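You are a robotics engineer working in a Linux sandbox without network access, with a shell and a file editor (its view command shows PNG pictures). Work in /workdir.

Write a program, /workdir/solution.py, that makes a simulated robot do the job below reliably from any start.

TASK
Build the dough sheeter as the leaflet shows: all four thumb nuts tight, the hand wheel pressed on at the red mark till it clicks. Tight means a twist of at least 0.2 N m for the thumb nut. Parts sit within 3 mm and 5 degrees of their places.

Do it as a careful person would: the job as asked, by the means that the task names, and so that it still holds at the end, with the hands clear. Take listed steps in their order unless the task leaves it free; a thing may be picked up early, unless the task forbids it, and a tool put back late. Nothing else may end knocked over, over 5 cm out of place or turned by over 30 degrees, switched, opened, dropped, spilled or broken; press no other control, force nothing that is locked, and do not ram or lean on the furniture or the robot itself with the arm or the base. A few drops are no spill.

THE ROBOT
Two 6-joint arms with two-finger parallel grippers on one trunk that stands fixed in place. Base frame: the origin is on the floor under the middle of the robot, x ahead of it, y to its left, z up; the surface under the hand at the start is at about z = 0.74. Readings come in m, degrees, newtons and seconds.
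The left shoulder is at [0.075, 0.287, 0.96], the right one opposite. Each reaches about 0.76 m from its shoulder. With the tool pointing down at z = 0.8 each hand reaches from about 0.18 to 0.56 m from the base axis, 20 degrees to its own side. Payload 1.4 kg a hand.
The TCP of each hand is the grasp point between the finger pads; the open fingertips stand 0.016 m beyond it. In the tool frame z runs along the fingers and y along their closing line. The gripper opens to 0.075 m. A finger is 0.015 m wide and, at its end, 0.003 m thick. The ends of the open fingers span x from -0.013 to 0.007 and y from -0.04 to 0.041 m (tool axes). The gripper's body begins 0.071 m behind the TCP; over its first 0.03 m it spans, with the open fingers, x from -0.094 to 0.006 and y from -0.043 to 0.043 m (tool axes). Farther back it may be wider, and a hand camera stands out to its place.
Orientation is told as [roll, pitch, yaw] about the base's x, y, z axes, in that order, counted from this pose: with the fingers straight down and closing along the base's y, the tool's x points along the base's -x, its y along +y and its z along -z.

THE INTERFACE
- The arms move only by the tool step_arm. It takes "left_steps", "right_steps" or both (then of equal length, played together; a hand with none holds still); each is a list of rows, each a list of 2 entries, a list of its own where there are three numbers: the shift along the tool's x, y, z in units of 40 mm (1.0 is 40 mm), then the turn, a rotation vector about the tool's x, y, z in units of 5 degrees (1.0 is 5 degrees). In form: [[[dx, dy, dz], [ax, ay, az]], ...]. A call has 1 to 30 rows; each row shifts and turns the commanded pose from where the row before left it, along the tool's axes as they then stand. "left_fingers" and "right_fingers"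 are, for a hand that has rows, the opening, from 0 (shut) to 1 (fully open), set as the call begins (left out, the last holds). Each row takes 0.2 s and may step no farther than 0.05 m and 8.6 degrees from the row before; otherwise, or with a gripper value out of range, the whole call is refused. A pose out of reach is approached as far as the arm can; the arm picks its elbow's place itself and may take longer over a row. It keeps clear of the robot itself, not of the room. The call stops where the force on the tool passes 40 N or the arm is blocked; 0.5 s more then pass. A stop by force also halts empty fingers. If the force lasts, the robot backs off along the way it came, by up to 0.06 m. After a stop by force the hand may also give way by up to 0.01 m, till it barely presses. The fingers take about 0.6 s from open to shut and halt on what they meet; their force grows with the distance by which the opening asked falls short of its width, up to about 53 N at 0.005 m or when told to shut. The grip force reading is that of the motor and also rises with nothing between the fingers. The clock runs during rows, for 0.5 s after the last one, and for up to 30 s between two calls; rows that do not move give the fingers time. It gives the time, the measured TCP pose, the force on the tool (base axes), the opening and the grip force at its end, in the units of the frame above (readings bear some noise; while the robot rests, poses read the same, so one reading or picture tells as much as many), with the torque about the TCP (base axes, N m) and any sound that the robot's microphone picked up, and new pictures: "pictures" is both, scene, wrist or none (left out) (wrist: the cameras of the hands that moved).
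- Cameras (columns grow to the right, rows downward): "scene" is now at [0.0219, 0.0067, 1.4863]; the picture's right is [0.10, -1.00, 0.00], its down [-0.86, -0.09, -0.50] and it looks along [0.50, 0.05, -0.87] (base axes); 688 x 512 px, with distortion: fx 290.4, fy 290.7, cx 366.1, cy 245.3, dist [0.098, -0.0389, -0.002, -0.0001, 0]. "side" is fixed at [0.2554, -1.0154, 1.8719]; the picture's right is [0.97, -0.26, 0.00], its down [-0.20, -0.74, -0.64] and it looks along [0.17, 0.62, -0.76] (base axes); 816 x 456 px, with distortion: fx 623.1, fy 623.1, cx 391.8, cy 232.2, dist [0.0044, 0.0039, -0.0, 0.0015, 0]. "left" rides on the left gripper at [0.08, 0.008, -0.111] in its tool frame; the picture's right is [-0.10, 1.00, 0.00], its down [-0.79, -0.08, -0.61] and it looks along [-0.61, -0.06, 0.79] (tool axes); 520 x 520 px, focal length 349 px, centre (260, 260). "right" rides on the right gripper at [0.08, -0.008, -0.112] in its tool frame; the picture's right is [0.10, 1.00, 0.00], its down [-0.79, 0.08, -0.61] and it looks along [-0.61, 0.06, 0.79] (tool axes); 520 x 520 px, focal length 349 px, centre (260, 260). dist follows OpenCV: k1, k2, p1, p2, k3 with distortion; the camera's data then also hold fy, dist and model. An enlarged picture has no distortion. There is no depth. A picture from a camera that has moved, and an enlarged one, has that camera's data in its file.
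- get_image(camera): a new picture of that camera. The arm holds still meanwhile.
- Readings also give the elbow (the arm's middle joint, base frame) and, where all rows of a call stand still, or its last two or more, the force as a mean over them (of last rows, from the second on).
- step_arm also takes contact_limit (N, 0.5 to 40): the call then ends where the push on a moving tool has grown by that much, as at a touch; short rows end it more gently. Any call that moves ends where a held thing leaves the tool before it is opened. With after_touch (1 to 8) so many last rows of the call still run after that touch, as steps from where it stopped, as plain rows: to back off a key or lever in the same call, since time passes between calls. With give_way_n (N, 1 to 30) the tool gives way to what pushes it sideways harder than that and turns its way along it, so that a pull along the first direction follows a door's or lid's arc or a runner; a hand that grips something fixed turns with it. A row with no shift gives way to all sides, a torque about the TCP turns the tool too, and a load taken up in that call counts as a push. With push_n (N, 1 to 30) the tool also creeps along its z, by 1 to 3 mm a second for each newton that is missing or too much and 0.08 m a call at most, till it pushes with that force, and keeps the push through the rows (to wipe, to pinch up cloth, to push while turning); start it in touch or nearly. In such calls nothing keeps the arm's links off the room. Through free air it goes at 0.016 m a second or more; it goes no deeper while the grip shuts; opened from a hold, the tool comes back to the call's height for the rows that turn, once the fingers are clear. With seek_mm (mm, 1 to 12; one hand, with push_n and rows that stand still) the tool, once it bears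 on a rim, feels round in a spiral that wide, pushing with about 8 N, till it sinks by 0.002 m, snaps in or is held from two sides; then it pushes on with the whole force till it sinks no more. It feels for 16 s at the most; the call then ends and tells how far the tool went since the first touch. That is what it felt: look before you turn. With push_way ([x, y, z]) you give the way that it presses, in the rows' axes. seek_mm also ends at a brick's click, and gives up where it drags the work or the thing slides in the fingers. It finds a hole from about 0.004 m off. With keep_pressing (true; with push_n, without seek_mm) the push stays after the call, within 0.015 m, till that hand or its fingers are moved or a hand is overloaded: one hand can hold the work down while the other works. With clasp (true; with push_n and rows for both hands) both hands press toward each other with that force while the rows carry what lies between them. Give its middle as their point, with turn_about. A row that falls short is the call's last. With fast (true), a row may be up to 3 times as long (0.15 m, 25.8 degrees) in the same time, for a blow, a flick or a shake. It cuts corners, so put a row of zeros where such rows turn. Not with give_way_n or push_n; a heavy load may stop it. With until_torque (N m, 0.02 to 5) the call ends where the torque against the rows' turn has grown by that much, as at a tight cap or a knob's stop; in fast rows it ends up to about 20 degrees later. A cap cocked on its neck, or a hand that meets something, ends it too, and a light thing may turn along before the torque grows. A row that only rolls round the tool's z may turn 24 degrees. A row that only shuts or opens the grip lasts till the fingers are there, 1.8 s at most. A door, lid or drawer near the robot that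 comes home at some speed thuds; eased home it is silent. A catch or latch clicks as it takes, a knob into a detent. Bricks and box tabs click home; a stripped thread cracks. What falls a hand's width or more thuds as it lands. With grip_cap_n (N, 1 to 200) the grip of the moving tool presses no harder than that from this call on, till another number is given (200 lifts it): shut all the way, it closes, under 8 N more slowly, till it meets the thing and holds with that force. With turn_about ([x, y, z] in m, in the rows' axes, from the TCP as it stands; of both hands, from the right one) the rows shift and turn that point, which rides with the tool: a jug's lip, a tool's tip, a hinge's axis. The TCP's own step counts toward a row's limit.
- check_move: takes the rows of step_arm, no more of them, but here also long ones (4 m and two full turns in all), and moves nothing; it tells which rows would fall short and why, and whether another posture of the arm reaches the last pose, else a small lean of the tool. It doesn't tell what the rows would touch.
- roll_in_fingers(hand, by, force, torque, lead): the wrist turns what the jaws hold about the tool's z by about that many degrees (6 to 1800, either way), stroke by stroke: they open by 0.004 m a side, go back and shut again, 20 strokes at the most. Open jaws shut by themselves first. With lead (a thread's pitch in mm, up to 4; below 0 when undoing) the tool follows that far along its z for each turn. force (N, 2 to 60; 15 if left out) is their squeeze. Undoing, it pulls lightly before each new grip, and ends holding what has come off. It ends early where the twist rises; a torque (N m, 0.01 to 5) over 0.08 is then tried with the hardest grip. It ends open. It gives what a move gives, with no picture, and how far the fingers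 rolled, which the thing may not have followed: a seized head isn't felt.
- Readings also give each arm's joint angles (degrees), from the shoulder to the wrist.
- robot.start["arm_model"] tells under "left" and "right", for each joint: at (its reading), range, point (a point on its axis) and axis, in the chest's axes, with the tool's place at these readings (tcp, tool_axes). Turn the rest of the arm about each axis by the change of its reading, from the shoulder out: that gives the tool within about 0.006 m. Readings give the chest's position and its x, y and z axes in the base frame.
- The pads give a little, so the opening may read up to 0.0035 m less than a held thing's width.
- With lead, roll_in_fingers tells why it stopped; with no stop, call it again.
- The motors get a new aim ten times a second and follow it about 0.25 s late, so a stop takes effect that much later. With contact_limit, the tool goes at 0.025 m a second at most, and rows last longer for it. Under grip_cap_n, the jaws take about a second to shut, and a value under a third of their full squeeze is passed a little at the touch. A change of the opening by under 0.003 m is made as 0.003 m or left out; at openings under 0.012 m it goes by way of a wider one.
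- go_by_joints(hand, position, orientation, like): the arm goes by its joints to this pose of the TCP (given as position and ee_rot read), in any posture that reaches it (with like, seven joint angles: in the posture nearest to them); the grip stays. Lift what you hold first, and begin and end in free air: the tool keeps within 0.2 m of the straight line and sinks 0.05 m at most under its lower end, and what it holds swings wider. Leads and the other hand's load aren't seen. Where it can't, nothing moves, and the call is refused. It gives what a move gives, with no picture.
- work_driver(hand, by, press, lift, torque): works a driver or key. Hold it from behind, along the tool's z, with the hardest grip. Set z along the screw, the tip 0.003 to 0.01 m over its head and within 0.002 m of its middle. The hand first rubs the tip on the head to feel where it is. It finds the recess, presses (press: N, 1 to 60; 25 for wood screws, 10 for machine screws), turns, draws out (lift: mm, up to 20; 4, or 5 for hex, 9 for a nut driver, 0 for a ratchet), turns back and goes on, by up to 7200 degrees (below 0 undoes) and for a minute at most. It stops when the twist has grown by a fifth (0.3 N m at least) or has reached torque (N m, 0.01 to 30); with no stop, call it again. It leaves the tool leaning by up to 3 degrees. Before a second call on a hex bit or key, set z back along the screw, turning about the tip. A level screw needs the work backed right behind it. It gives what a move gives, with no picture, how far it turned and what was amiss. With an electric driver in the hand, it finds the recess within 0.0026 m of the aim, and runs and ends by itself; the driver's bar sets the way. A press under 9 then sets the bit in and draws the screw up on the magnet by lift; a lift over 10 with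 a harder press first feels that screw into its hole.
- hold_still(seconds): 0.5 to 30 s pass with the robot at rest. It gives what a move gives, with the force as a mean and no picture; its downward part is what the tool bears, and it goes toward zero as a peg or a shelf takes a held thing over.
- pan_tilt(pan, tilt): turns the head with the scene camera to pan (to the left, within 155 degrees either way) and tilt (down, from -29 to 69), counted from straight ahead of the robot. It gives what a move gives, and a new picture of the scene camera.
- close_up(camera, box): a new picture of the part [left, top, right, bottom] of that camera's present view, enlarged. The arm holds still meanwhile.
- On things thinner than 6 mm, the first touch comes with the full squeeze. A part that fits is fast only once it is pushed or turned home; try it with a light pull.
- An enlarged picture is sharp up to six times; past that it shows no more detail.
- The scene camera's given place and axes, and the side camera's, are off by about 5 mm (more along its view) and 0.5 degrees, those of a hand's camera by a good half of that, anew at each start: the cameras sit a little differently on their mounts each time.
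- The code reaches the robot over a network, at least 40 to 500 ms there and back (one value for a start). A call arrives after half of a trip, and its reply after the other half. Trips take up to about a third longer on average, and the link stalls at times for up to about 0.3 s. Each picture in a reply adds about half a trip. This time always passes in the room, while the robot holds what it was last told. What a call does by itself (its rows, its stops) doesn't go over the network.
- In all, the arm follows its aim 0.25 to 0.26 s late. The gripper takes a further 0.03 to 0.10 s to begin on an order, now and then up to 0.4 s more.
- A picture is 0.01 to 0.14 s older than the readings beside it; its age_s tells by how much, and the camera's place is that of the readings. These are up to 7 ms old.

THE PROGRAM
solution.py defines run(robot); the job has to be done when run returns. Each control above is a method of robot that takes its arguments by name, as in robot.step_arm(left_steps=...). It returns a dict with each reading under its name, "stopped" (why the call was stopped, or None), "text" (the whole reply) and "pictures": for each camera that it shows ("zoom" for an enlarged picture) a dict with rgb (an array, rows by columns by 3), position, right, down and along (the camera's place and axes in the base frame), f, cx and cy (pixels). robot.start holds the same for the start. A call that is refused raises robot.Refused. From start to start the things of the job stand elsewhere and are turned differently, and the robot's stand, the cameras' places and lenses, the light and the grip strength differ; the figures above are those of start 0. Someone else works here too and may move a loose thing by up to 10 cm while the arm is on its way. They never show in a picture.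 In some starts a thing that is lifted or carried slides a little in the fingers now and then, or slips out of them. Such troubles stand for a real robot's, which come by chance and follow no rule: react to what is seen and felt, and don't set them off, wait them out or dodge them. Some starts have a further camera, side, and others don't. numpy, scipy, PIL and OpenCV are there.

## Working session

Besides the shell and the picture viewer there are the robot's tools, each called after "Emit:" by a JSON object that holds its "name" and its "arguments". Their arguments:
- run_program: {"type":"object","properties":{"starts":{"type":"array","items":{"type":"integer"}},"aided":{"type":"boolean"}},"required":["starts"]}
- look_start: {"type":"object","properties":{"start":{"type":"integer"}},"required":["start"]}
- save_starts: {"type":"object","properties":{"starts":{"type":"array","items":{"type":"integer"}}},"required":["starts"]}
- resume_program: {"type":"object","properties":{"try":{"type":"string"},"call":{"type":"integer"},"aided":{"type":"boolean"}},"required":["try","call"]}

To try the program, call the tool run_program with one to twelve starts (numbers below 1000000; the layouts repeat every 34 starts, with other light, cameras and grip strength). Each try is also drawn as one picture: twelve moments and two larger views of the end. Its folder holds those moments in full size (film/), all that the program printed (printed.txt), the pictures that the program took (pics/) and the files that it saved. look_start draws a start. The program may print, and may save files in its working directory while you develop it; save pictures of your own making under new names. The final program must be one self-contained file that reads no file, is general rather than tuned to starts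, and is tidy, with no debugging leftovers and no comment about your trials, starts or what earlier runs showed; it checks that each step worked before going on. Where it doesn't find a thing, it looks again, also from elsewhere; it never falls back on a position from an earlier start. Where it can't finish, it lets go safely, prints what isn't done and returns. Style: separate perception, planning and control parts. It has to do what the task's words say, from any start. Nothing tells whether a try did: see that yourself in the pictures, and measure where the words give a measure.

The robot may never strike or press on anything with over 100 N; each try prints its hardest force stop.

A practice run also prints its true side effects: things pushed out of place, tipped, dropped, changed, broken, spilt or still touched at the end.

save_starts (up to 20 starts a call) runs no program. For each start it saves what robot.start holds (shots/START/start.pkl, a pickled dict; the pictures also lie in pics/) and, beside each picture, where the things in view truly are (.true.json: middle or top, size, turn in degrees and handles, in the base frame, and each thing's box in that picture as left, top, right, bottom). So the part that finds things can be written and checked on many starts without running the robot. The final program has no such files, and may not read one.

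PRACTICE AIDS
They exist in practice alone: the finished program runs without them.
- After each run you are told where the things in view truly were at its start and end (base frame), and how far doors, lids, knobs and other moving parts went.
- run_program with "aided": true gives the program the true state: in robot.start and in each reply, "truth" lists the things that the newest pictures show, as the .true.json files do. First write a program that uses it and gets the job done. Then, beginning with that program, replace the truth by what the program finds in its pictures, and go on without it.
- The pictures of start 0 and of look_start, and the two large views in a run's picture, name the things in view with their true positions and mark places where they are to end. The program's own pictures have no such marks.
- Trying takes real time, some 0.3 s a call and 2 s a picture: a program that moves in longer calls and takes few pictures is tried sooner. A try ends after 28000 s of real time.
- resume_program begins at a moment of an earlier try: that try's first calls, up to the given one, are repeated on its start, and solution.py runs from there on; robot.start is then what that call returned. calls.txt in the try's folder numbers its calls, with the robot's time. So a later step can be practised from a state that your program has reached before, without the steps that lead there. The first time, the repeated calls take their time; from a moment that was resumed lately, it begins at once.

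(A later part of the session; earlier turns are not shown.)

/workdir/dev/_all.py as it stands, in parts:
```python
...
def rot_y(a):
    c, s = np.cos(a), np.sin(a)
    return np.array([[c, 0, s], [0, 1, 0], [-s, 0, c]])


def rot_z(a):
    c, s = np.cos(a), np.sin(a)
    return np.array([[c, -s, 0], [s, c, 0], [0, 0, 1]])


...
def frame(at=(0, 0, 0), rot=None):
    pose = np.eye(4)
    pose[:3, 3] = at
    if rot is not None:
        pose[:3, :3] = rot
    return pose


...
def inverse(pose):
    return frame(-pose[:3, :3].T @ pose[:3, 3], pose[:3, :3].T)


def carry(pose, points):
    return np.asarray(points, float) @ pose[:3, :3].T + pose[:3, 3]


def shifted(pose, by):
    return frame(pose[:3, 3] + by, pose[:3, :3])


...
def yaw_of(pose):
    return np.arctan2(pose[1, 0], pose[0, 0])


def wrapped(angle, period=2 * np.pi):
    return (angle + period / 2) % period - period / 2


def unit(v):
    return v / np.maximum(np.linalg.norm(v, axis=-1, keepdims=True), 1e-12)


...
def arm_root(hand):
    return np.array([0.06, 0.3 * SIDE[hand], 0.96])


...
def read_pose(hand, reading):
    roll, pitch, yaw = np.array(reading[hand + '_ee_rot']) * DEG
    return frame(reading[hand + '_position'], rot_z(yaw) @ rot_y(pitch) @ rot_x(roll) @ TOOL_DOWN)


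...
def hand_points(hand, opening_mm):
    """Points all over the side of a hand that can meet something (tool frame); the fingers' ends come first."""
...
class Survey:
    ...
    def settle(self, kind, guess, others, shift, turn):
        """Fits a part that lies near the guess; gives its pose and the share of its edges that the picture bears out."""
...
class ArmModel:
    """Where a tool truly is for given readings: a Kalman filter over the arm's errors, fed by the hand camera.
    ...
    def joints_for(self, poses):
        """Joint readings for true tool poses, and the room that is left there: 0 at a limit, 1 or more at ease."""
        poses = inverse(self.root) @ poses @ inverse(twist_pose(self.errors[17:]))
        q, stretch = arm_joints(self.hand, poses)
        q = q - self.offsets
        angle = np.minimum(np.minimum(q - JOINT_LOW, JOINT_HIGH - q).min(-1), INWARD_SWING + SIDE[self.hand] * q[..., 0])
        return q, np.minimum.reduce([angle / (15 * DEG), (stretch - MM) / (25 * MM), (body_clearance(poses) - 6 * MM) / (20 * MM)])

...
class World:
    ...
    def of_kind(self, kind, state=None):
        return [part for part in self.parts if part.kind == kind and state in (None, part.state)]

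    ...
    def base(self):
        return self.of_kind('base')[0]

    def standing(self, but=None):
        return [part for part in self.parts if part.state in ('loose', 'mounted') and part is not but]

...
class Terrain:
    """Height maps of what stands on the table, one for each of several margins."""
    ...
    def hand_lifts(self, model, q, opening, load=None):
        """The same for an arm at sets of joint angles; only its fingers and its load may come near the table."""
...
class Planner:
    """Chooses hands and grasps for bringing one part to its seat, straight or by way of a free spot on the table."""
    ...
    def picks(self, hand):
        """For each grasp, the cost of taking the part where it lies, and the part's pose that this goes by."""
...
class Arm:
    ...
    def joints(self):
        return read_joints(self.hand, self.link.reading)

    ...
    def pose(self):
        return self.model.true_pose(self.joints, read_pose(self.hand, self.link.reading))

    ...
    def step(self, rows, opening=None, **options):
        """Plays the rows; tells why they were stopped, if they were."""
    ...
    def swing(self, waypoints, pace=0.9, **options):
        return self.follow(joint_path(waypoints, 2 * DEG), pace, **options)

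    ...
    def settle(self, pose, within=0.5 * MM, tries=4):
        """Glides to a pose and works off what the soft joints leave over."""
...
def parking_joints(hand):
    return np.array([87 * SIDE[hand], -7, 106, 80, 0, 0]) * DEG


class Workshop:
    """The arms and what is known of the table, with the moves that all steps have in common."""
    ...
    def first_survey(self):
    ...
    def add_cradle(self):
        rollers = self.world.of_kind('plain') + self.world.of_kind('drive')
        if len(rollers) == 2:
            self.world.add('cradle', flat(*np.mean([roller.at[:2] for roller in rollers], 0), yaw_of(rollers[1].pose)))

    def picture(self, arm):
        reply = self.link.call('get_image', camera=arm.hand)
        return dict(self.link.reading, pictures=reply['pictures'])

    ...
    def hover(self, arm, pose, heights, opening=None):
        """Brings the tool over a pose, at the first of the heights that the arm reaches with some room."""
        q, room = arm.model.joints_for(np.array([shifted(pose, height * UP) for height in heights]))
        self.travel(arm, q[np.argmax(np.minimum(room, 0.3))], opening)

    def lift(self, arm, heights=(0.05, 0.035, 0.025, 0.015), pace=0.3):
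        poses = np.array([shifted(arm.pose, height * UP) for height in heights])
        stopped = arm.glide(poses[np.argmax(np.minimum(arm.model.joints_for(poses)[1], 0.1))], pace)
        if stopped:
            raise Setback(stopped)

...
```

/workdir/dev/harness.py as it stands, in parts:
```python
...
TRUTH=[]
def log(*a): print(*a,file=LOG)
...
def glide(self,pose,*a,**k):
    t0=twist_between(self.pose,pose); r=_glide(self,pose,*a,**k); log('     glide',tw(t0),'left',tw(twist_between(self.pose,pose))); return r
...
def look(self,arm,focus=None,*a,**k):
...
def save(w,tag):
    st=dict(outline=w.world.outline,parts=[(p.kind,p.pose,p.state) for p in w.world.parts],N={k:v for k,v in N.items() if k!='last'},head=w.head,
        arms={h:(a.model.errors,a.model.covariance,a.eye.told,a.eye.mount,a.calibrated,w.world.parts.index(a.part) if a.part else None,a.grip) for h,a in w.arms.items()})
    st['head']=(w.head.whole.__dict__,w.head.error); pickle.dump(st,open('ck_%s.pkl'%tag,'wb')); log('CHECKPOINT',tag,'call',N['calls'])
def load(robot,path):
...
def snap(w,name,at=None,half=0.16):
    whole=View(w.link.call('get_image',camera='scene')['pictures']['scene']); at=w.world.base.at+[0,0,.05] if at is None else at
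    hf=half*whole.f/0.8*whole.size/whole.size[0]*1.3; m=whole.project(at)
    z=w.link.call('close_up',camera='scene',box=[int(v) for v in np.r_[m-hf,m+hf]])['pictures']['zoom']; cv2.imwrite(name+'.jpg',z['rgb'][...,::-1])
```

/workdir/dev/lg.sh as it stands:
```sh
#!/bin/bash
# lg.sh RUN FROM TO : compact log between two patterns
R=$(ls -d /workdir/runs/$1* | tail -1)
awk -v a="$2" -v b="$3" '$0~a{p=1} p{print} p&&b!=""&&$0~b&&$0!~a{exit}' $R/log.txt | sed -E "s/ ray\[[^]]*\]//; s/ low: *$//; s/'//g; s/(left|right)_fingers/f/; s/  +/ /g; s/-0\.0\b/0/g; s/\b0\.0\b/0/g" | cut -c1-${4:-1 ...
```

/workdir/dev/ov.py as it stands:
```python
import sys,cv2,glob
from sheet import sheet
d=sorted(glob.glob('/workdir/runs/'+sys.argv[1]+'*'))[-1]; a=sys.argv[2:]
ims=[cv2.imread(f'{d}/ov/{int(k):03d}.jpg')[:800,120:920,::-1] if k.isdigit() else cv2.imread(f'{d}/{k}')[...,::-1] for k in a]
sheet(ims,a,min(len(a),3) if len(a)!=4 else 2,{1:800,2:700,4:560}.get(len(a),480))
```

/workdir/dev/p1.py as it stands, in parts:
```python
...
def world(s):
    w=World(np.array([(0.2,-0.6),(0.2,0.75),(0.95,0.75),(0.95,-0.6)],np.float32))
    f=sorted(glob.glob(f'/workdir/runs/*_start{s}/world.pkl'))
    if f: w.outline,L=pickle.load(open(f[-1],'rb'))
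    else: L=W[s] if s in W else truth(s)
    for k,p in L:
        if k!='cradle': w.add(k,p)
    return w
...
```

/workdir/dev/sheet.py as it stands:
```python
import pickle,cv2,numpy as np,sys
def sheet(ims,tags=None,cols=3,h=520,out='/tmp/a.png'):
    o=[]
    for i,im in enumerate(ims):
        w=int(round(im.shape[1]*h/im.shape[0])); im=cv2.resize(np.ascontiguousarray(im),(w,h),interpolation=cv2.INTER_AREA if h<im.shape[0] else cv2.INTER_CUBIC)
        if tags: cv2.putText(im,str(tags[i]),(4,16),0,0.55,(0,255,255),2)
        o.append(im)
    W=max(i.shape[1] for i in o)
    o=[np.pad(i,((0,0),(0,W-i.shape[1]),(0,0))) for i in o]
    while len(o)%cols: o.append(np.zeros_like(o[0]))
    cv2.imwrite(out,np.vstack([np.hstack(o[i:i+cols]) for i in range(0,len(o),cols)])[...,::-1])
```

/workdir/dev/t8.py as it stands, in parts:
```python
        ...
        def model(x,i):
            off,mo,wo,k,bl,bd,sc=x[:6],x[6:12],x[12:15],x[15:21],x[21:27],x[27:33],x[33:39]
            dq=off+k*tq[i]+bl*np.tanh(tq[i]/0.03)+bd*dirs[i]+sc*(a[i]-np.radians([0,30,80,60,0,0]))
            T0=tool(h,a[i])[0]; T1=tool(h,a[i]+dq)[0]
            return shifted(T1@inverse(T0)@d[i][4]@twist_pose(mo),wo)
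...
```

View /tmp/a.png

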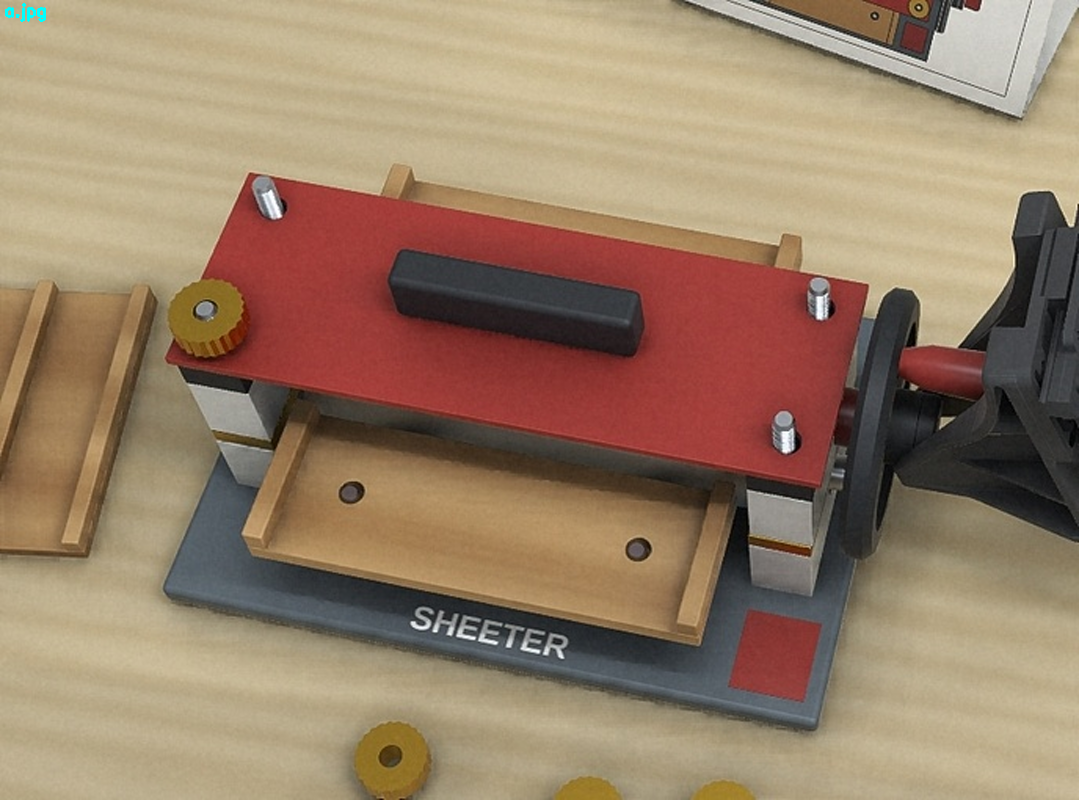

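```bash
cd /workdir/dev; cat > /tmp/far.py <<'E'
import sys; sys.path.insert(0,'/workdir/dev')
from p1 import *
M={h:ArmModel(h) for h in SIDE}
for s in range(20):
    w=world(s); o=[]
    for p in w.parts:
        if p.kind in('base','leaflet'): continue
        d={h:np.linalg.norm(p.at[:2]-arm_root(h)[:2]) for h in SIDE}; h=min(d,key=d.get)
        if d[h]>0.56:
            P=Planner(w,M,p); ok=any(np.isfinite(P.picks(k)[0]).any() for k in SIDE)
            r=p.at-arm_root(h)
            if not ok: o.append('%s(%.2f,%.2f) d%.3f a%d'%(p.kind,*p.at[:2],d[h],wrapped(yaw_of(p.pose)-np.arctan2(r[1],r[0]),np.pi)/DEG))
    print(s,w.base.at[:2].round(2),int(yaw_of(w.base.pose)/DEG),len(w.parts),o)
E
python3 /tmp/far.py
```

```text
0 [0.45 0.02] 0 16 []
1 [0.46 0.12] 0 20 []
2 [0.45 0.22] 0 20 ['spacer(0.73,-0.04) d0.722 a79']
3 [0.48 0.07] 1 16 []
4 [0.45 0.17] 0 16 []
5 [0.51 0.19] -1 16 ['spacer(0.76,-0.13) d0.718 a85']
6 [0.4  0.18] 3 16 []
7 [0.41 0.14] 2 20 ['spacer(0.64,-0.04) d0.633 a59']
8 [0.44 0.04] -2 16 []
9 [0.46 0.08] 2 16 []
10 [0.55 0.16] 0 16 ['board(0.69,0.01) d0.697 a-65']
11 [0.4  0.18] -3 20 []
12 [0.44 0.12] 8 20 []
13 [0.45 0.17] 0 16 []
14 [0.49 0.21] 1 20 ['wheel(0.77,-0.11) d0.735 a3']
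15 [0.45 0.07] 0 16 []
16 [0.49 0.19] -2 16 []
17 [0.51 0.12] 2 16 ['block(0.76,-0.19) d0.704 a69']
18 [0.55 0.07] 1 16 ['clamp(0.64,-0.35) d0.583 a-82', 'board(0.71,-0.06) d0.697 a63']
19 [0.4  0.16] -5 16 []
```

```bash
cd /workdir; cat > solution.py <<'E'
import sys
sys.path.insert(0,'/workdir/dev')
from harness import *
def tr(w,arm,at):
    w.picture(arm); log('T',[(t['name'][:6],t['centre'],t['yaw'],t['tilt']) for t in TRUTH if np.linalg.norm(np.array(t['centre'])-at)<0.09])
def tip_pose(point,rot):
    P=hand_points('right',0)[:,:]@rot.T; F=P[hand_points('right',0)[:,2]>0.01]; low=F[F[:,2]<F[:,2].min()+0.5*MM].mean(0)
    return frame(point-low,rot)
def run(robot):
    w=Workshop(robot)
    for a in w.arms.values():
        q=a.joints.copy(); q[1]-=12*DEG; q[3]=min(q[3]+12*DEG,85*DEG)
        a.swing([a.joints,q,parking_joints(a.hand)])
    w.first_survey(); w.add_cradle()
    arm=w.use('right'); save(w,'d0')
    part=max(w.world.of_kind('spacer'),key=lambda p:p.at[0]); T=Terrain(w.world.standing())
    r=part.at-arm_root('right'); az=np.arctan2(r[1],r[0]); log(part.at,yaw_of(part.pose)/DEG,az/DEG)
    best=[]
    for x in (-16,0,16):
      for out in range(30,70,4):
        for roll in range(-110,111,10):
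            rot=rot_z(az)@rot_y(-out*DEG)@rot_z(roll*DEG)@TOOL_DOWN
            p=tip_pose(carry(part.pose,(x*MM,0,8*MM)),rot); q,room=arm.model.joints_for(p)
            if room>0.05:
                l=T.hand_lifts(arm.model,arm.model.joints_for(shifted(p,5*MM*UP))[0][None],0)[0]
                if l[0]<=0: best.append((out-30*min(room,0.5),x,out,roll,room,p))
    best.sort(key=lambda b:b[0]); log([b[1:5] for b in best[:6]]); _,x,out,roll,room,p=best[0]
    grasp=inverse(part.pose)@p
    w.hover(arm,p,(0.05,0.035),0); w.look(arm,part); arm.glide(shifted(part.pose@grasp,0.012*UP)); w.look(arm,part)
    save(w,'d1')
    p=part.pose@grasp; tr(w,arm,part.at)
    for h in (2,-1,-3): arm.glide(shifted(p,h*MM*UP),0.1)
    tr(w,arm,part.at)
    for k in range(1,5):
        arm.glide(shifted(p,-3*MM*UP-k*0.02*unit(r*(1,1,0))),0.15); tr(w,arm,part.at)
    w.lift(arm); snap(w,'a',part.at)
E
```

```text
(no output)
```

Emit:
{"name": "run_program", "arguments": {"starts": [2], "aided": true}}

```text
start 2: the program ran to its end; ended at 76 s after 37 calls; force stops 0; side effects: none; picture: runs/021_start2/film.png
truly, at the start (base frame, m): sheeter base middle [0.45, 0.22, 0.804], turned -90.0 degrees; bearing block middle [0.51, -0.25, 0.758], turned -121.0 degrees; bearing block middle [0.312, 0.003, 0.758], turned 152.0 degrees; bearing block middle [0.428, -0.325, 0.758], turned -170.0 degrees; bearing block middle [0.3, -0.097, 0.758], turned -28.0 degrees; gap spacer middle [0.731, -0.036, 0.744], turned -169.0 degrees; clamp bar middle [0.411, 0.05, 0.748], turned -97.0 degrees; dough board middle [0.61, 0.23, 0.749], turned 82.0 degrees; gap spacer middle [0.433, -0.052, 0.744], turned -30.0 degrees; clamp bar middle [0.387, -0.161, 0.748],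 turned -2.0 degrees; dough board middle [0.57, 0.02, 0.749], turned -173.0 degrees; plain roller middle [0.452, 0.493, 0.766], turned -88.0 degrees; drive roller middle [0.47, 0.415, 0.766], turned -88.0 degrees; roller guard middle [0.506, 0.622, 0.754], turned -178.0 degrees; thumb nut middle [0.308, 0.354, 0.747], turned 72.0 degrees; thumb nut middle [0.292, 0.278, 0.747], turned -129.0 degrees
truly, at the end (base frame, m): sheeter base middle [0.45, 0.22, 0.804], turned -90.0 degrees; bearing block middle [0.51, -0.25, 0.758], turned -121.0 degrees; bearing block middle [0.312, 0.003, 0.758], turned 152.0 degrees; bearing block middle [0.428, -0.325, 0.758], turned -170.0 degrees; bearing block middle [0.3, -0.097, 0.758], turned -28.0 degrees; gap spacer middle [0.73, -0.037, 0.744], turned -170.0 degrees; clamp bar middle [0.411, 0.05, 0.748], turned -97.0 degrees; dough board middle [0.61, 0.23, 0.749], turned 82.0 degrees; gap spacer middle [0.433, -0.052, 0.744], turned -30.0 degrees; clamp bar middle [0.387, -0.161, 0.748], turned -2.0 degrees; dough board middle [0.57, 0.02, 0.749], turned -173.0 degrees; plain roller middle [0.452, 0.493, 0.766], turned -88.0 degrees; drive roller middle [0.47, 0.415, 0.766], turned -88.0 degrees; roller guard middle [0.506, 0.622, 0.754], turned -178.0 degrees; thumb nut middle [0.308, 0.354, 0.747], turned 72.0 degrees; thumb nut middle [0.292, 0.278, 0.747], turned -129.0 degrees
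```

```bash
cd /workdir; dev/lg.sh 021 "CHECKPOINT d0" "" 260 | grep -v -E "^\[\]" | sed -E 's/low:.*//'; cat runs/021*/printed.txt | tail -5
```

```text
CHECKPOINT d0 call 17
[ 0.7323 -0.0369 0.74 ] 100.82582594447322 21.369656646998028
[(-16, 46, -110, np.float64(0.6023519377637948)), (-16, 46, -100, np.float64(0.5152216419489752)), (-16, 46, 100, np.float64(0.5577206073340601)), (-16, 46, 110, np.float64(0.7285937487705652)), (0, 46, -110, np.float64(0.5269442062151739)), (0, 46, 110, np.fl
 #18 51s r step n14 [724.2 -57.4 825.6] [47.0 16.2 -84.2] F [-3 -0 0] T [-0.02 0.00 0.00] w0.0 g44 {f: 0} 
 look4 r ok1 tool[-0.7 -2.7 -2.7][-0.3 0.3 0.1] focus0.92[0 2.6 0][0 0 0.2] EST-TRUE[1.3 1.7 0]
 #20 54s r step n6 [724.9 -44.7 789.8] [47.3 16.9 -83.7] F [2 -0 -2] T [-0.03 0.02 0.04] w0.0 g44 
 glide [-0.5 10.4 -36.5][0.5 -0.1 0.5] left [-1.3 -1.7 -0.8][-0.2 0.2 0.1]
 look5 r ok1 tool[-0.4 -0.8 -0.6][0 0.1 0.1] focus0.89[0 -0.3 0][0 0 0.2] EST-TRUE[1.3 1.4 0]
CHECKPOINT d1 call 21
T [(gap sp, [0.731, -0.036, 0.744], -169.0, 0)]
 #23 58s r step n5 [724.3 -46.2 778.7] [47.1 16.9 -83.5] F [-5 -1 1] T [-0.01 -0.01 -0.04] w0.0 g44 
 glide [-0.8 -1.3 -10.2][-0.1 0 0.2] left [-0.1 0.4 0.7][-0.2 -0.1 0]
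 #24 59s r step n1 [725.1 -44.2 778.4] [47.7 16.8 -83.3] F [4 2 0] T [-0.01 0.05 0.00] w0.0 g44 
 glide [-0.1 0.4 -2.3][-0.2 -0.1 0] left [-1.0 -1.6 -1.9][-0.1 0.4 -0.1]
 #25 61s r step n4 [725.1 -45.7 777.1] [47.9 16.8 -83.3] F [-1 -1 1] T [0.01 -0.04 0.02] w0.0 g44 
 glide [-1.0 -1.6 -3.9][-0.1 0.4 -0.1] left [-1.0 -0.1 -2.6][-0.1 0.6 0]
T [(gap sp, [0.731, -0.036, 0.744], -169.0, 0)]
 #27 64s r step n6 [708.1 -51.9 776.0] [47.7 17.0 -83.5] F [2 0 1] T [-0.03 -0.03 0.00] w0.0 g44 
 glide [-19.7 -7.4 -2.6][-0.1 0.6 0] left [-2.3 -1.0 -2.3][-0.3 0.5 0.1]
T [(gap sp, [0.73, -0.037, 0.744], -170.0, 0)]
 #29 66s r step n6 [684.8 -60.6 769.8] [45.9 16.5 -84.1] F [1 0 0] T [-0.01 0.02 -0.01] w0.0 g44 
 glide [-21.0 -8.3 -2.3][-0.3 0.5 0.1] left [3.0 0.7 3.0][0.3 -1.1 0.2]
T [(gap sp, [0.73, -0.037, 0.744], -170.0, 0)]
 #31 69s r step n5 [668.0 -68.4 769.7] [46.6 16.4 -83.7] F [1 -0 -0] T [0.02 -0.04 -0.03] w0.0 g44 
 glide [-15.7 -6.6 3.0][0.3 -1.1 0.2] left [1.3 1.3 2.7][0.3 -0.4 0]
T [(gap sp, [0.73, -0.037, 0.744], -170.0, 0)]
 #33 72s r step n6 [650.0 -74.0 772.0] [46.8 16.5 -83.7] F [2 -0 -1] T [0.03 -0.01 -0.03] w0.0 g44 
 glide [-17.3 -6.0 2.7][0.3 -0.4 0] left [0.8 -0.4 0.1][0.2 -0.2 0.1]
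T [(gap sp, [0.73, -0.037, 0.744], -170.0, 0)]
 #35 75s r step n7 [650.3 -76.1 822.1] [47.1 16.5 -83.3] F [1 -0 -2] T [-0.03 -0.02 0.02] w0.0 g44 
 glide [0 0 50.0][0 0 0] left [-0.7 1.3 0.1][-0.1 0.3 -0.3]
```

```bash
cd /workdir; cat > solution.py <<'E'
import sys
sys.path.insert(0,'/workdir/dev')
from harness import *
def tr(w,arm,at):
    w.picture(arm); log('T',[(t['name'][:6],t['centre'],t['yaw'],t['tilt']) for t in TRUTH if np.linalg.norm(np.array(t['centre'])-at)<0.12])
def tip_pose(point,rot):
    P=hand_points('right',0)[:,:]@rot.T; F=P[hand_points('right',0)[:,2]>0.01]; low=F[F[:,2]<F[:,2].min()+0.5*MM].mean(0)
    return frame(point-low,rot)
def run(robot):
    w=load(robot,'/workdir/runs/021_start2/ck_d1.pkl'); arm=w.arms['right']
    part=max(w.world.of_kind('spacer'),key=lambda p:p.at[0]); r=unit((part.at-arm_root('right'))*(1,1,0))
    rot=arm.pose[:3,:3]; p=tip_pose(carry(part.pose,(-16*MM,0,8*MM))+r*0.004,rot)
    for h in (2,-4,-8,-11): arm.glide(shifted(p,h*MM*UP),0.1)
    arm.step([[(arm.pose[:3,:3].T@(-r*0.004/0.04)).tolist(),[0,0,0]]]*4); tr(w,arm,part.at)
    w.lift(arm); w.look(arm,part); 
    az=np.arctan2(r[1],r[0]); rot=rot_z(az)@rot_y(-50*DEG)@rot_z(-100*DEG)@TOOL_DOWN
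    p=tip_pose(carry(part.pose,(0,0,1.5*MM))+r*0.030,rot); log(arm.model.joints_for(p)[1])
    arm.glide(shifted(p,0.02*UP)); w.look(arm,part); arm.glide(p,0.1);  tr(w,arm,part.at); snap(w,'a',part.at,0.08)
    for k in range(1,5):
        arm.glide(shifted(p,-k*0.02*r),0.15); tr(w,arm,part.at)
    w.lift(arm)
E
```

```text
(no output)
```

Emit:
{"name": "resume_program", "arguments": {"try": "021_start2", "call": 21, "aided": true}}

```text
start 2: the program crashed; ended at 68 s after 8 calls; force stops 0; side effects: none; picture: runs/022_start2/film.png
truly, at the start (base frame, m): sheeter base middle [0.45, 0.22, 0.804], turned -90.0 degrees; bearing block middle [0.51, -0.25, 0.758], turned -121.0 degrees; bearing block middle [0.312, 0.003, 0.758], turned 152.0 degrees; bearing block middle [0.428, -0.325, 0.758], turned -170.0 degrees; bearing block middle [0.3, -0.097, 0.758], turned -28.0 degrees; gap spacer middle [0.731, -0.036, 0.744], turned -169.0 degrees; clamp bar middle [0.411, 0.05, 0.748], turned -97.0 degrees; dough board middle [0.61, 0.23, 0.749], turned 82.0 degrees; gap spacer middle [0.433, -0.052, 0.744], turned -30.0 degrees; clamp bar middle [0.387, -0.161, 0.748], turned -2.0 degrees; dough board middle [0.57, 0.02, 0.749], turned -173.0 degrees; plain roller middle [0.452, 0.493, 0.766], turned -88.0 degrees; drive roller middle [0.47, 0.415, 0.766], turned -88.0 degrees; roller guard middle [0.506, 0.622, 0.754], turned -178.0 degrees; thumb nut middle [0.308, 0.354, 0.747], turned 72.0 degrees; thumb nut middle [0.292, 0.278, 0.747], turned -129.0 degrees
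truly, at the end (base frame, m): sheeter base middle [0.45, 0.22, 0.804], turned -90.0 degrees; bearing block middle [0.51, -0.25, 0.758], turned -121.0 degrees; bearing block middle [0.312, 0.003, 0.758], turned 152.0 degrees; bearing block middle [0.428, -0.325, 0.758], turned -170.0 degrees; bearing block middle [0.3, -0.097, 0.758], turned -28.0 degrees; gap spacer middle [0.731, -0.036, 0.744], turned -170.0 degrees; clamp bar middle [0.411, 0.05, 0.748], turned -97.0 degrees; dough board middle [0.61, 0.23, 0.749], turned 82.0 degrees; gap spacer middle [0.433, -0.052, 0.744], turned -30.0 degrees; clamp bar middle [0.387, -0.161, 0.748], turned -2.0 degrees; dough board middle [0.57, 0.02, 0.749], turned -173.0 degrees; plain roller middle [0.452, 0.493, 0.766], turned -88.0 degrees; drive roller middle [0.47, 0.415, 0.766], turned -88.0 degrees; roller guard middle [0.506, 0.622, 0.754], turned -178.0 degrees; thumb nut middle [0.308, 0.354, 0.747], turned 72.0 degrees; thumb nut middle [0.292, 0.278, 0.747], turned -129.0 degrees
Traceback (most recent call last):
  File "solution.py", line 18, in run
    arm.glide(shifted(p,0.02*UP)); w.look(arm,part); arm.glide(p,0.1);  tr(w,arm,part.at); snap(w,'a',part.at,0.08)
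    ~~~~~~~~~^^^^^^^^^^^^^^^^^^^^
  File "/workdir/dev/harness.py", line 26, in glide
    t0=twist_between(self.pose,pose); r=_glide(self,pose,*a,**k); log('     glide',tw(t0),'left',tw(twist_between(self.pose,pose))); return r
                                        ~~~~~~^^^^^^^^^^^^^^^^^^
  File "/workdir/dev/_all.py", line 1499, in glide
    raise Setback('a pose is out of reach')
core.Setback: a pose is out of reach
```

```bash
cd /workdir; dev/lg.sh 022 "#" "" 200 | grep -v -E "^\[\]" | sed -E 's/low:.*//'; cat runs/022*/printed.txt | tail -5;  python3 dev/ov.py 022 a.jpg
```

```text
 #22 57s r step n5 [728.4 -44.5 780.5] [47.4 16.9 -83.7] F [-2 -1 1] T [-0.02 -0.03 0.00] w0.0 g44 
 glide [3.2 0.2 -9.8][0 0 0] left [-0.7 0 -1.0][0 0.1 0]
 #23 59s r step n4 [729.9 -43.2 776.9] [48.0 17.1 -83.6] F [-2 0 2] T [0.00 0.00 0.04] w0.0 g44 
 glide [-0.7 0 -7.0][0 0.1 0] left [-2.4 -1.3 -3.4][-0.3 0.7 0.1]
 #24 60s r step n4 [732.0 -43.4 777.1] [48.9 17.5 -83.1] F [3 0 2] T [-0.01 -0.01 -0.03] w0.0 g44 
 glide [-2.4 -1.3 -7.4][-0.3 0.7 0.1] left [-4.6 -1.2 -7.5][-0.8 1.5 -0.1]
 #25 62s r step n5 [732.4 -41.4 775.4] [49.4 17.7 -83.1] F [2 0 3] T [0.02 -0.07 -0.02] w0.0 g44 
 glide [-4.6 -1.2 -10.5][-0.8 1.5 -0.1] left [-5.1 -3.1 -8.7][-1.0 1.9 0]
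 #26 64s r step n4 [718.2 -46.0 775.6] [49.3 17.7 -83.1] F [2 1 3] T [-0.02 -0.06 0.00] w0.0 g44 
T [(gap sp, [0.731, -0.036, 0.744], -170.0, 0)]
 #28 67s r step n7 [708.5 -50.1 802.5] [44.5 16.4 -84.5] F [-2 1 -0] T [-0.01 -0.04 0.02] w0.0 g44 
 glide [0 0 50.0][0 0 0] left [10.1 3.9 22.3][1.8 -4.4 0]
 look6 r ok1 tool[-0.2 0.1 -0.9][0 0.2 0] focus0.89[-0.7 -1.3 0][0 0 -0.4] EST-TRUE[0.6 0.1 0]
-0.37104779377985064
    t0=twist_between(self.pose,pose); r=_glide(self,pose,*a,**k); log('     glide',tw(t0),'left',tw(twist_between(self.pose,pose))); return r
                                        ~~~~~~^^^^^^^^^^^^^^^^^^
  File "/workdir/dev/_all.py", line 1499, in glide
    raise Setback('a pose is out of reach')
core.Setback: a pose is out of reach[ WARN:0@0.011] global loadsave.cpp:275 findDecoder imread_('/workdir/runs/022_start2/a.jpg'): can't open/read file: check file path/integrity
Traceback (most recent call last):
  File "/workdir/dev/ov.py", line 4, in <module>
    ims=[cv2.imread(f'{d}/ov/{int(k):03d}.jpg')[:800,120:920,::-1] if k.isdigit() else cv2.imread(f'{d}/{k}')[...,::-1] for k in a]
                                                                                       ~~~~~~~~~~~~~~~~~~~~~~^^^^^^^^^^
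TypeError: 'NoneType' object is not subscriptable
```

View /tmp/a.png

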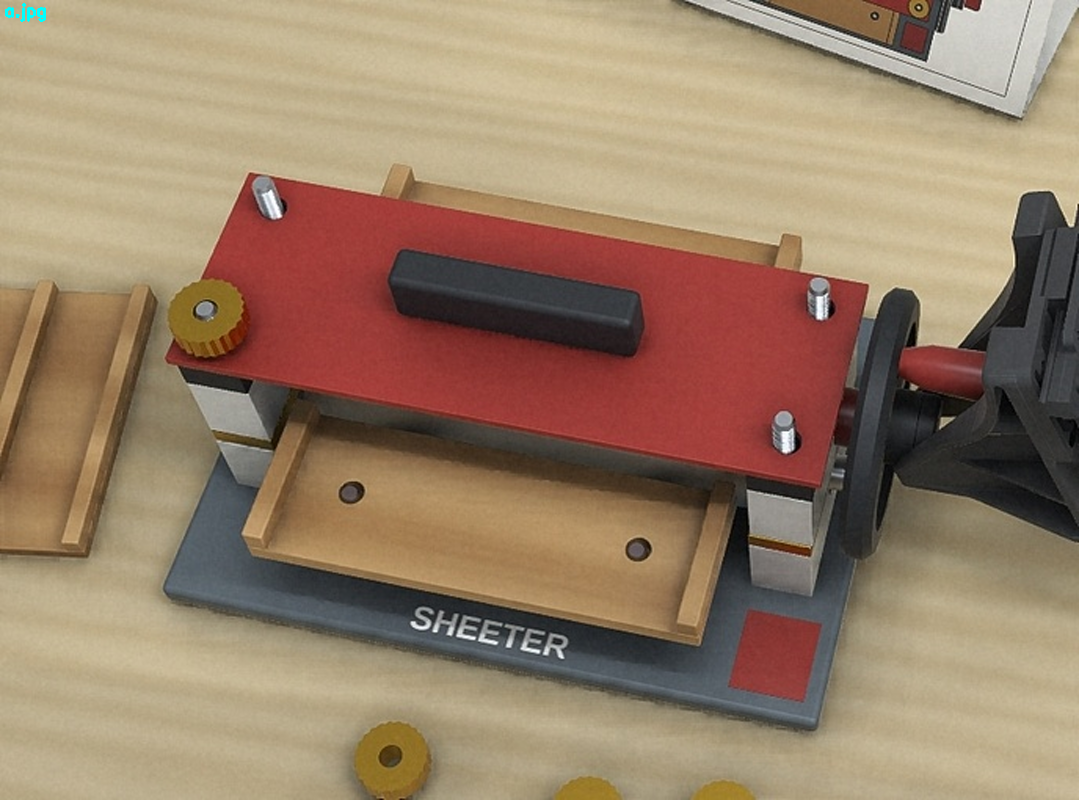

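```bash
cd /workdir; cat > solution.py <<'E'
import sys
sys.path.insert(0,'/workdir/dev')
from harness import *
def tr(w,arm,at):
    w.picture(arm); log('T',[(t['name'][:6],t['centre'],t['yaw'],t['tilt']) for t in TRUTH if np.linalg.norm(np.array(t['centre'])-at)<0.12])
def tip_pose(point,rot):
    P=hand_points('right',0)[:,:]@rot.T; F=P[hand_points('right',0)[:,2]>0.01]; low=F[F[:,2]<F[:,2].min()+0.5*MM].mean(0)
    return frame(point-low,rot)
def run(robot):
    w=load(robot,'/workdir/runs/021_start2/ck_d1.pkl'); arm=w.arms['right']
    part=max(w.world.of_kind('spacer'),key=lambda p:p.at[0]); r=unit((part.at-arm_root('right'))*(1,1,0))
    def push(n,v,k):
        R=read_pose('right',w.link.reading)[:3,:3]
        arm.step([[(R.T@v/0.04).tolist(),[0,0,0]]]*k,push_n=n,push_way=(R.T@-UP).tolist())
    rot=arm.pose[:3,:3]; p=tip_pose(carry(part.pose,(-16*MM,0,8*MM))+r*0.002,rot)
    arm.glide(shifted(p,2*MM*UP),0.1)
    push(8,0*r,10); tr(w,arm,part.at); push(8,-r*0.003,7); tr(w,arm,part.at)
    w.lift(arm); w.lift(arm); w.look(arm,part); 
    az=np.arctan2(r[1],r[0]); rot=rot_z(az)@rot_y(-55*DEG)@rot_z(-95*DEG)@TOOL_DOWN
    p=tip_pose(carry(part.pose,(0,0,8*MM))+r*0.024,rot); log(arm.model.joints_for(p)[1])
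    arm.glide(shifted(p,0.02*UP)); w.look(arm,part); arm.glide(p,0.1); arm.settle(p,1*MM,2); tr(w,arm,part.at); snap(w,'a',part.at,0.08)
    push(3,0*r,10); tr(w,arm,part.at)
    for k in range(1,4):
        push(3,-r*0.004,7); tr(w,arm,part.at)
    w.lift(arm)
E
```

```text
(no output)
```

Emit:
{"name": "resume_program", "arguments": {"try": "021_start2", "call": 21, "aided": true}}

```text
start 2: the program ran to its end; ended at 94 s after 23 calls; force stops 0; side effects: none; picture: runs/023_start2/film.png
truly, at the start (base frame, m): sheeter base middle [0.45, 0.22, 0.804], turned -90.0 degrees; bearing block middle [0.51, -0.25, 0.758], turned -121.0 degrees; bearing block middle [0.312, 0.003, 0.758], turned 152.0 degrees; bearing block middle [0.428, -0.325, 0.758], turned -170.0 degrees; bearing block middle [0.3, -0.097, 0.758], turned -28.0 degrees; gap spacer middle [0.731, -0.036, 0.744], turned -169.0 degrees; clamp bar middle [0.411, 0.05, 0.748], turned -97.0 degrees; dough board middle [0.61, 0.23, 0.749], turned 82.0 degrees; gap spacer middle [0.433, -0.052, 0.744], turned -30.0 degrees; clamp bar middle [0.387, -0.161, 0.748], turned -2.0 degrees; dough board middle [0.57, 0.02, 0.749], turned -173.0 degrees; plain roller middle [0.452, 0.493, 0.766], turned -88.0 degrees; drive roller middle [0.47, 0.415, 0.766], turned -88.0 degrees; roller guard middle [0.506, 0.622, 0.754], turned -178.0 degrees; thumb nut middle [0.308, 0.354, 0.747], turned 72.0 degrees; thumb nut middle [0.292, 0.278, 0.747], turned -129.0 degrees
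truly, at the end (base frame, m): sheeter base middle [0.45, 0.22, 0.804], turned -90.0 degrees; bearing block middle [0.51, -0.25, 0.758], turned -121.0 degrees; bearing block middle [0.312, 0.003, 0.758], turned 152.0 degrees; bearing block middle [0.428, -0.325, 0.758], turned -170.0 degrees; bearing block middle [0.3, -0.097, 0.758], turned -28.0 degrees; gap spacer middle [0.646, -0.061, 0.744], turned 178.0 degrees; clamp bar middle [0.411, 0.05, 0.748], turned -97.0 degrees; dough board middle [0.61, 0.23, 0.749], turned 82.0 degrees; gap spacer middle [0.433, -0.052, 0.744], turned -30.0 degrees; clamp bar middle [0.387, -0.161, 0.748], turned -2.0 degrees; dough board middle [0.57, 0.02, 0.749], turned -173.0 degrees; plain roller middle [0.452, 0.493, 0.766], turned -88.0 degrees; drive roller middle [0.47, 0.415, 0.766], turned -88.0 degrees; roller guard middle [0.506, 0.622, 0.754], turned -178.0 degrees; thumb nut middle [0.308, 0.354, 0.747], turned 72.0 degrees; thumb nut middle [0.292, 0.278, 0.747], turned -129.0 degrees
```

```bash
cd /workdir; dev/lg.sh 023 "#" "" 200 | grep -v -E "^\[\]" | sed -E 's/low:.*//; s/push_way: [^]]*\]//'; rm /tmp/a.png; python3 dev/ov.py 023 a.jpg 2>&1 | tail -1
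```

```text
 #22 57s r step n5 [726.6 -44.7 780.8] [47.4 16.9 -83.7] F [-3 -1 0] T [0.02 0.00 0.02] w0.0 g44 
 glide [1.3 -0.2 -9.6][0 0 0] left [-0.7 -0.5 -1.3][0 0.1 0]
 #23 60s r step n10 [735.7 -40.8 773.1] [51.2 18.0 -82.7] F [-2 -2 6] T [-0.03 0.00 0.04] w0.0 g44 {push_n: 8, } 
T [(gap sp, [0.731, -0.036, 0.744], -170.0, 0)]
 #25 63s r step n7 [723.9 -47.0 773.2] [54.7 19.0 -81.8] F [5 1 5] T [-0.03 -0.03 0.02] w0.0 g44 {push_n: 8, } 
T [(gap sp, [0.724, -0.037, 0.744], -175.0, 0)]
 #27 66s r step n7 [711.8 -50.8 787.4] [47.0 17.1 -83.9] F [-1 -1 -1] T [0.01 -0.01 0.00] w0.0 g44 
 glide [0 0 50.0][0 0 0] left [13.1 4.0 34.7][2.8 -7.0 -0.2]
 #28 68s r step n7 [710.5 -51.7 837.5] [47.0 17.0 -83.8] F [1 0 -1] T [0.03 -0.01 -0.04] w0.0 g44 
 glide [0 0 50.0][0 0 0] left [0.9 0.1 -0.1][0.1 0 -0.1]
 look6 r ok1 tool[0.6 0.5 -1.7][-0.2 0.2 0.6] focus0.97[-17.7 -5.3 0][0 0 -16.3] EST-TRUE[2.6 -1.0 0] 
1.0105570663317276
 #30 73s r step n11 [722.5 -31.1 800.2] [58.4 6.9 -73.3] F [-1 -0 0] T [0.05 0.04 0.00] w0.0 g43 
 glide [12.3 20.5 -42.0][-7.5 -12.9 9.0] left [-1.2 0.7 -3.7][-0.4 0 0.2]
 look7 r ok1 tool[0.1 -2.3 0.6][0.2 0.3 -0.6] focus0.92[-1.1 0.1 0][0 0 -0.5] EST-TRUE[1.5 -0.9 0] 
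 #32 76s r step n9 [721.4 -27.3 775.5] [58.6 6.0 -72.5] F [-0 -1 -0] T [-0.03 0.02 -0.03] w0.0 g44 
 glide [-1.2 3.1 -24.3][-0.5 -0.3 0.7] left [-0.1 -0.3 0.2][0.2 0.1 -0.1]
T [(gap sp, [0.712, -0.039, 0.744], 174.0, 0)]
 #36 81s r step n10 [724.8 -26.1 768.5] [60.1 6.0 -72.3] F [1 -1 2] T [0.01 0.00 -0.01] w0.0 g44 {push_n: 3, } 
T [(gap sp, [0.712, -0.039, 0.744], 174.0, 0)]
 #38 84s r step n7 [705.1 -34.8 769.2] [63.3 6.8 -72.4] F [4 1 4] T [0.02 0.04 -0.02] w0.0 g43 {push_n: 3, } 
T [(gap sp, [0.695, -0.043, 0.744], 175.0, 0)]
 #40 87s r step n7 [680.3 -44.2 768.7] [63.9 7.0 -72.3] F [4 3 6] T [-0.20 0.44 -0.03] w0.0 g44 {push_n: 3, } 
T [(gap sp, [0.675, -0.05, 0.744], 177.0, 0)]
 #42 90s r step n7 [654.6 -54.7 770.1] [64.0 7.1 -72.2] F [3 2 5] T [-0.10 0.28 -0.05] w0.0 g43 {push_n: 3, } 
T [(gap sp, [0.654, -0.058, 0.744], 178.0, 0)]
 #44 94s r step n7 [646.8 -58.1 795.5] [58.7 6.2 -72.4] F [1 0 -1] T [0.00 -0.03 -0.02] w0.0 g44 
 glide [0 0 50.0][0 0 0] left [8.7 3.3 24.1][2.4 -4.7 -0.4]
```

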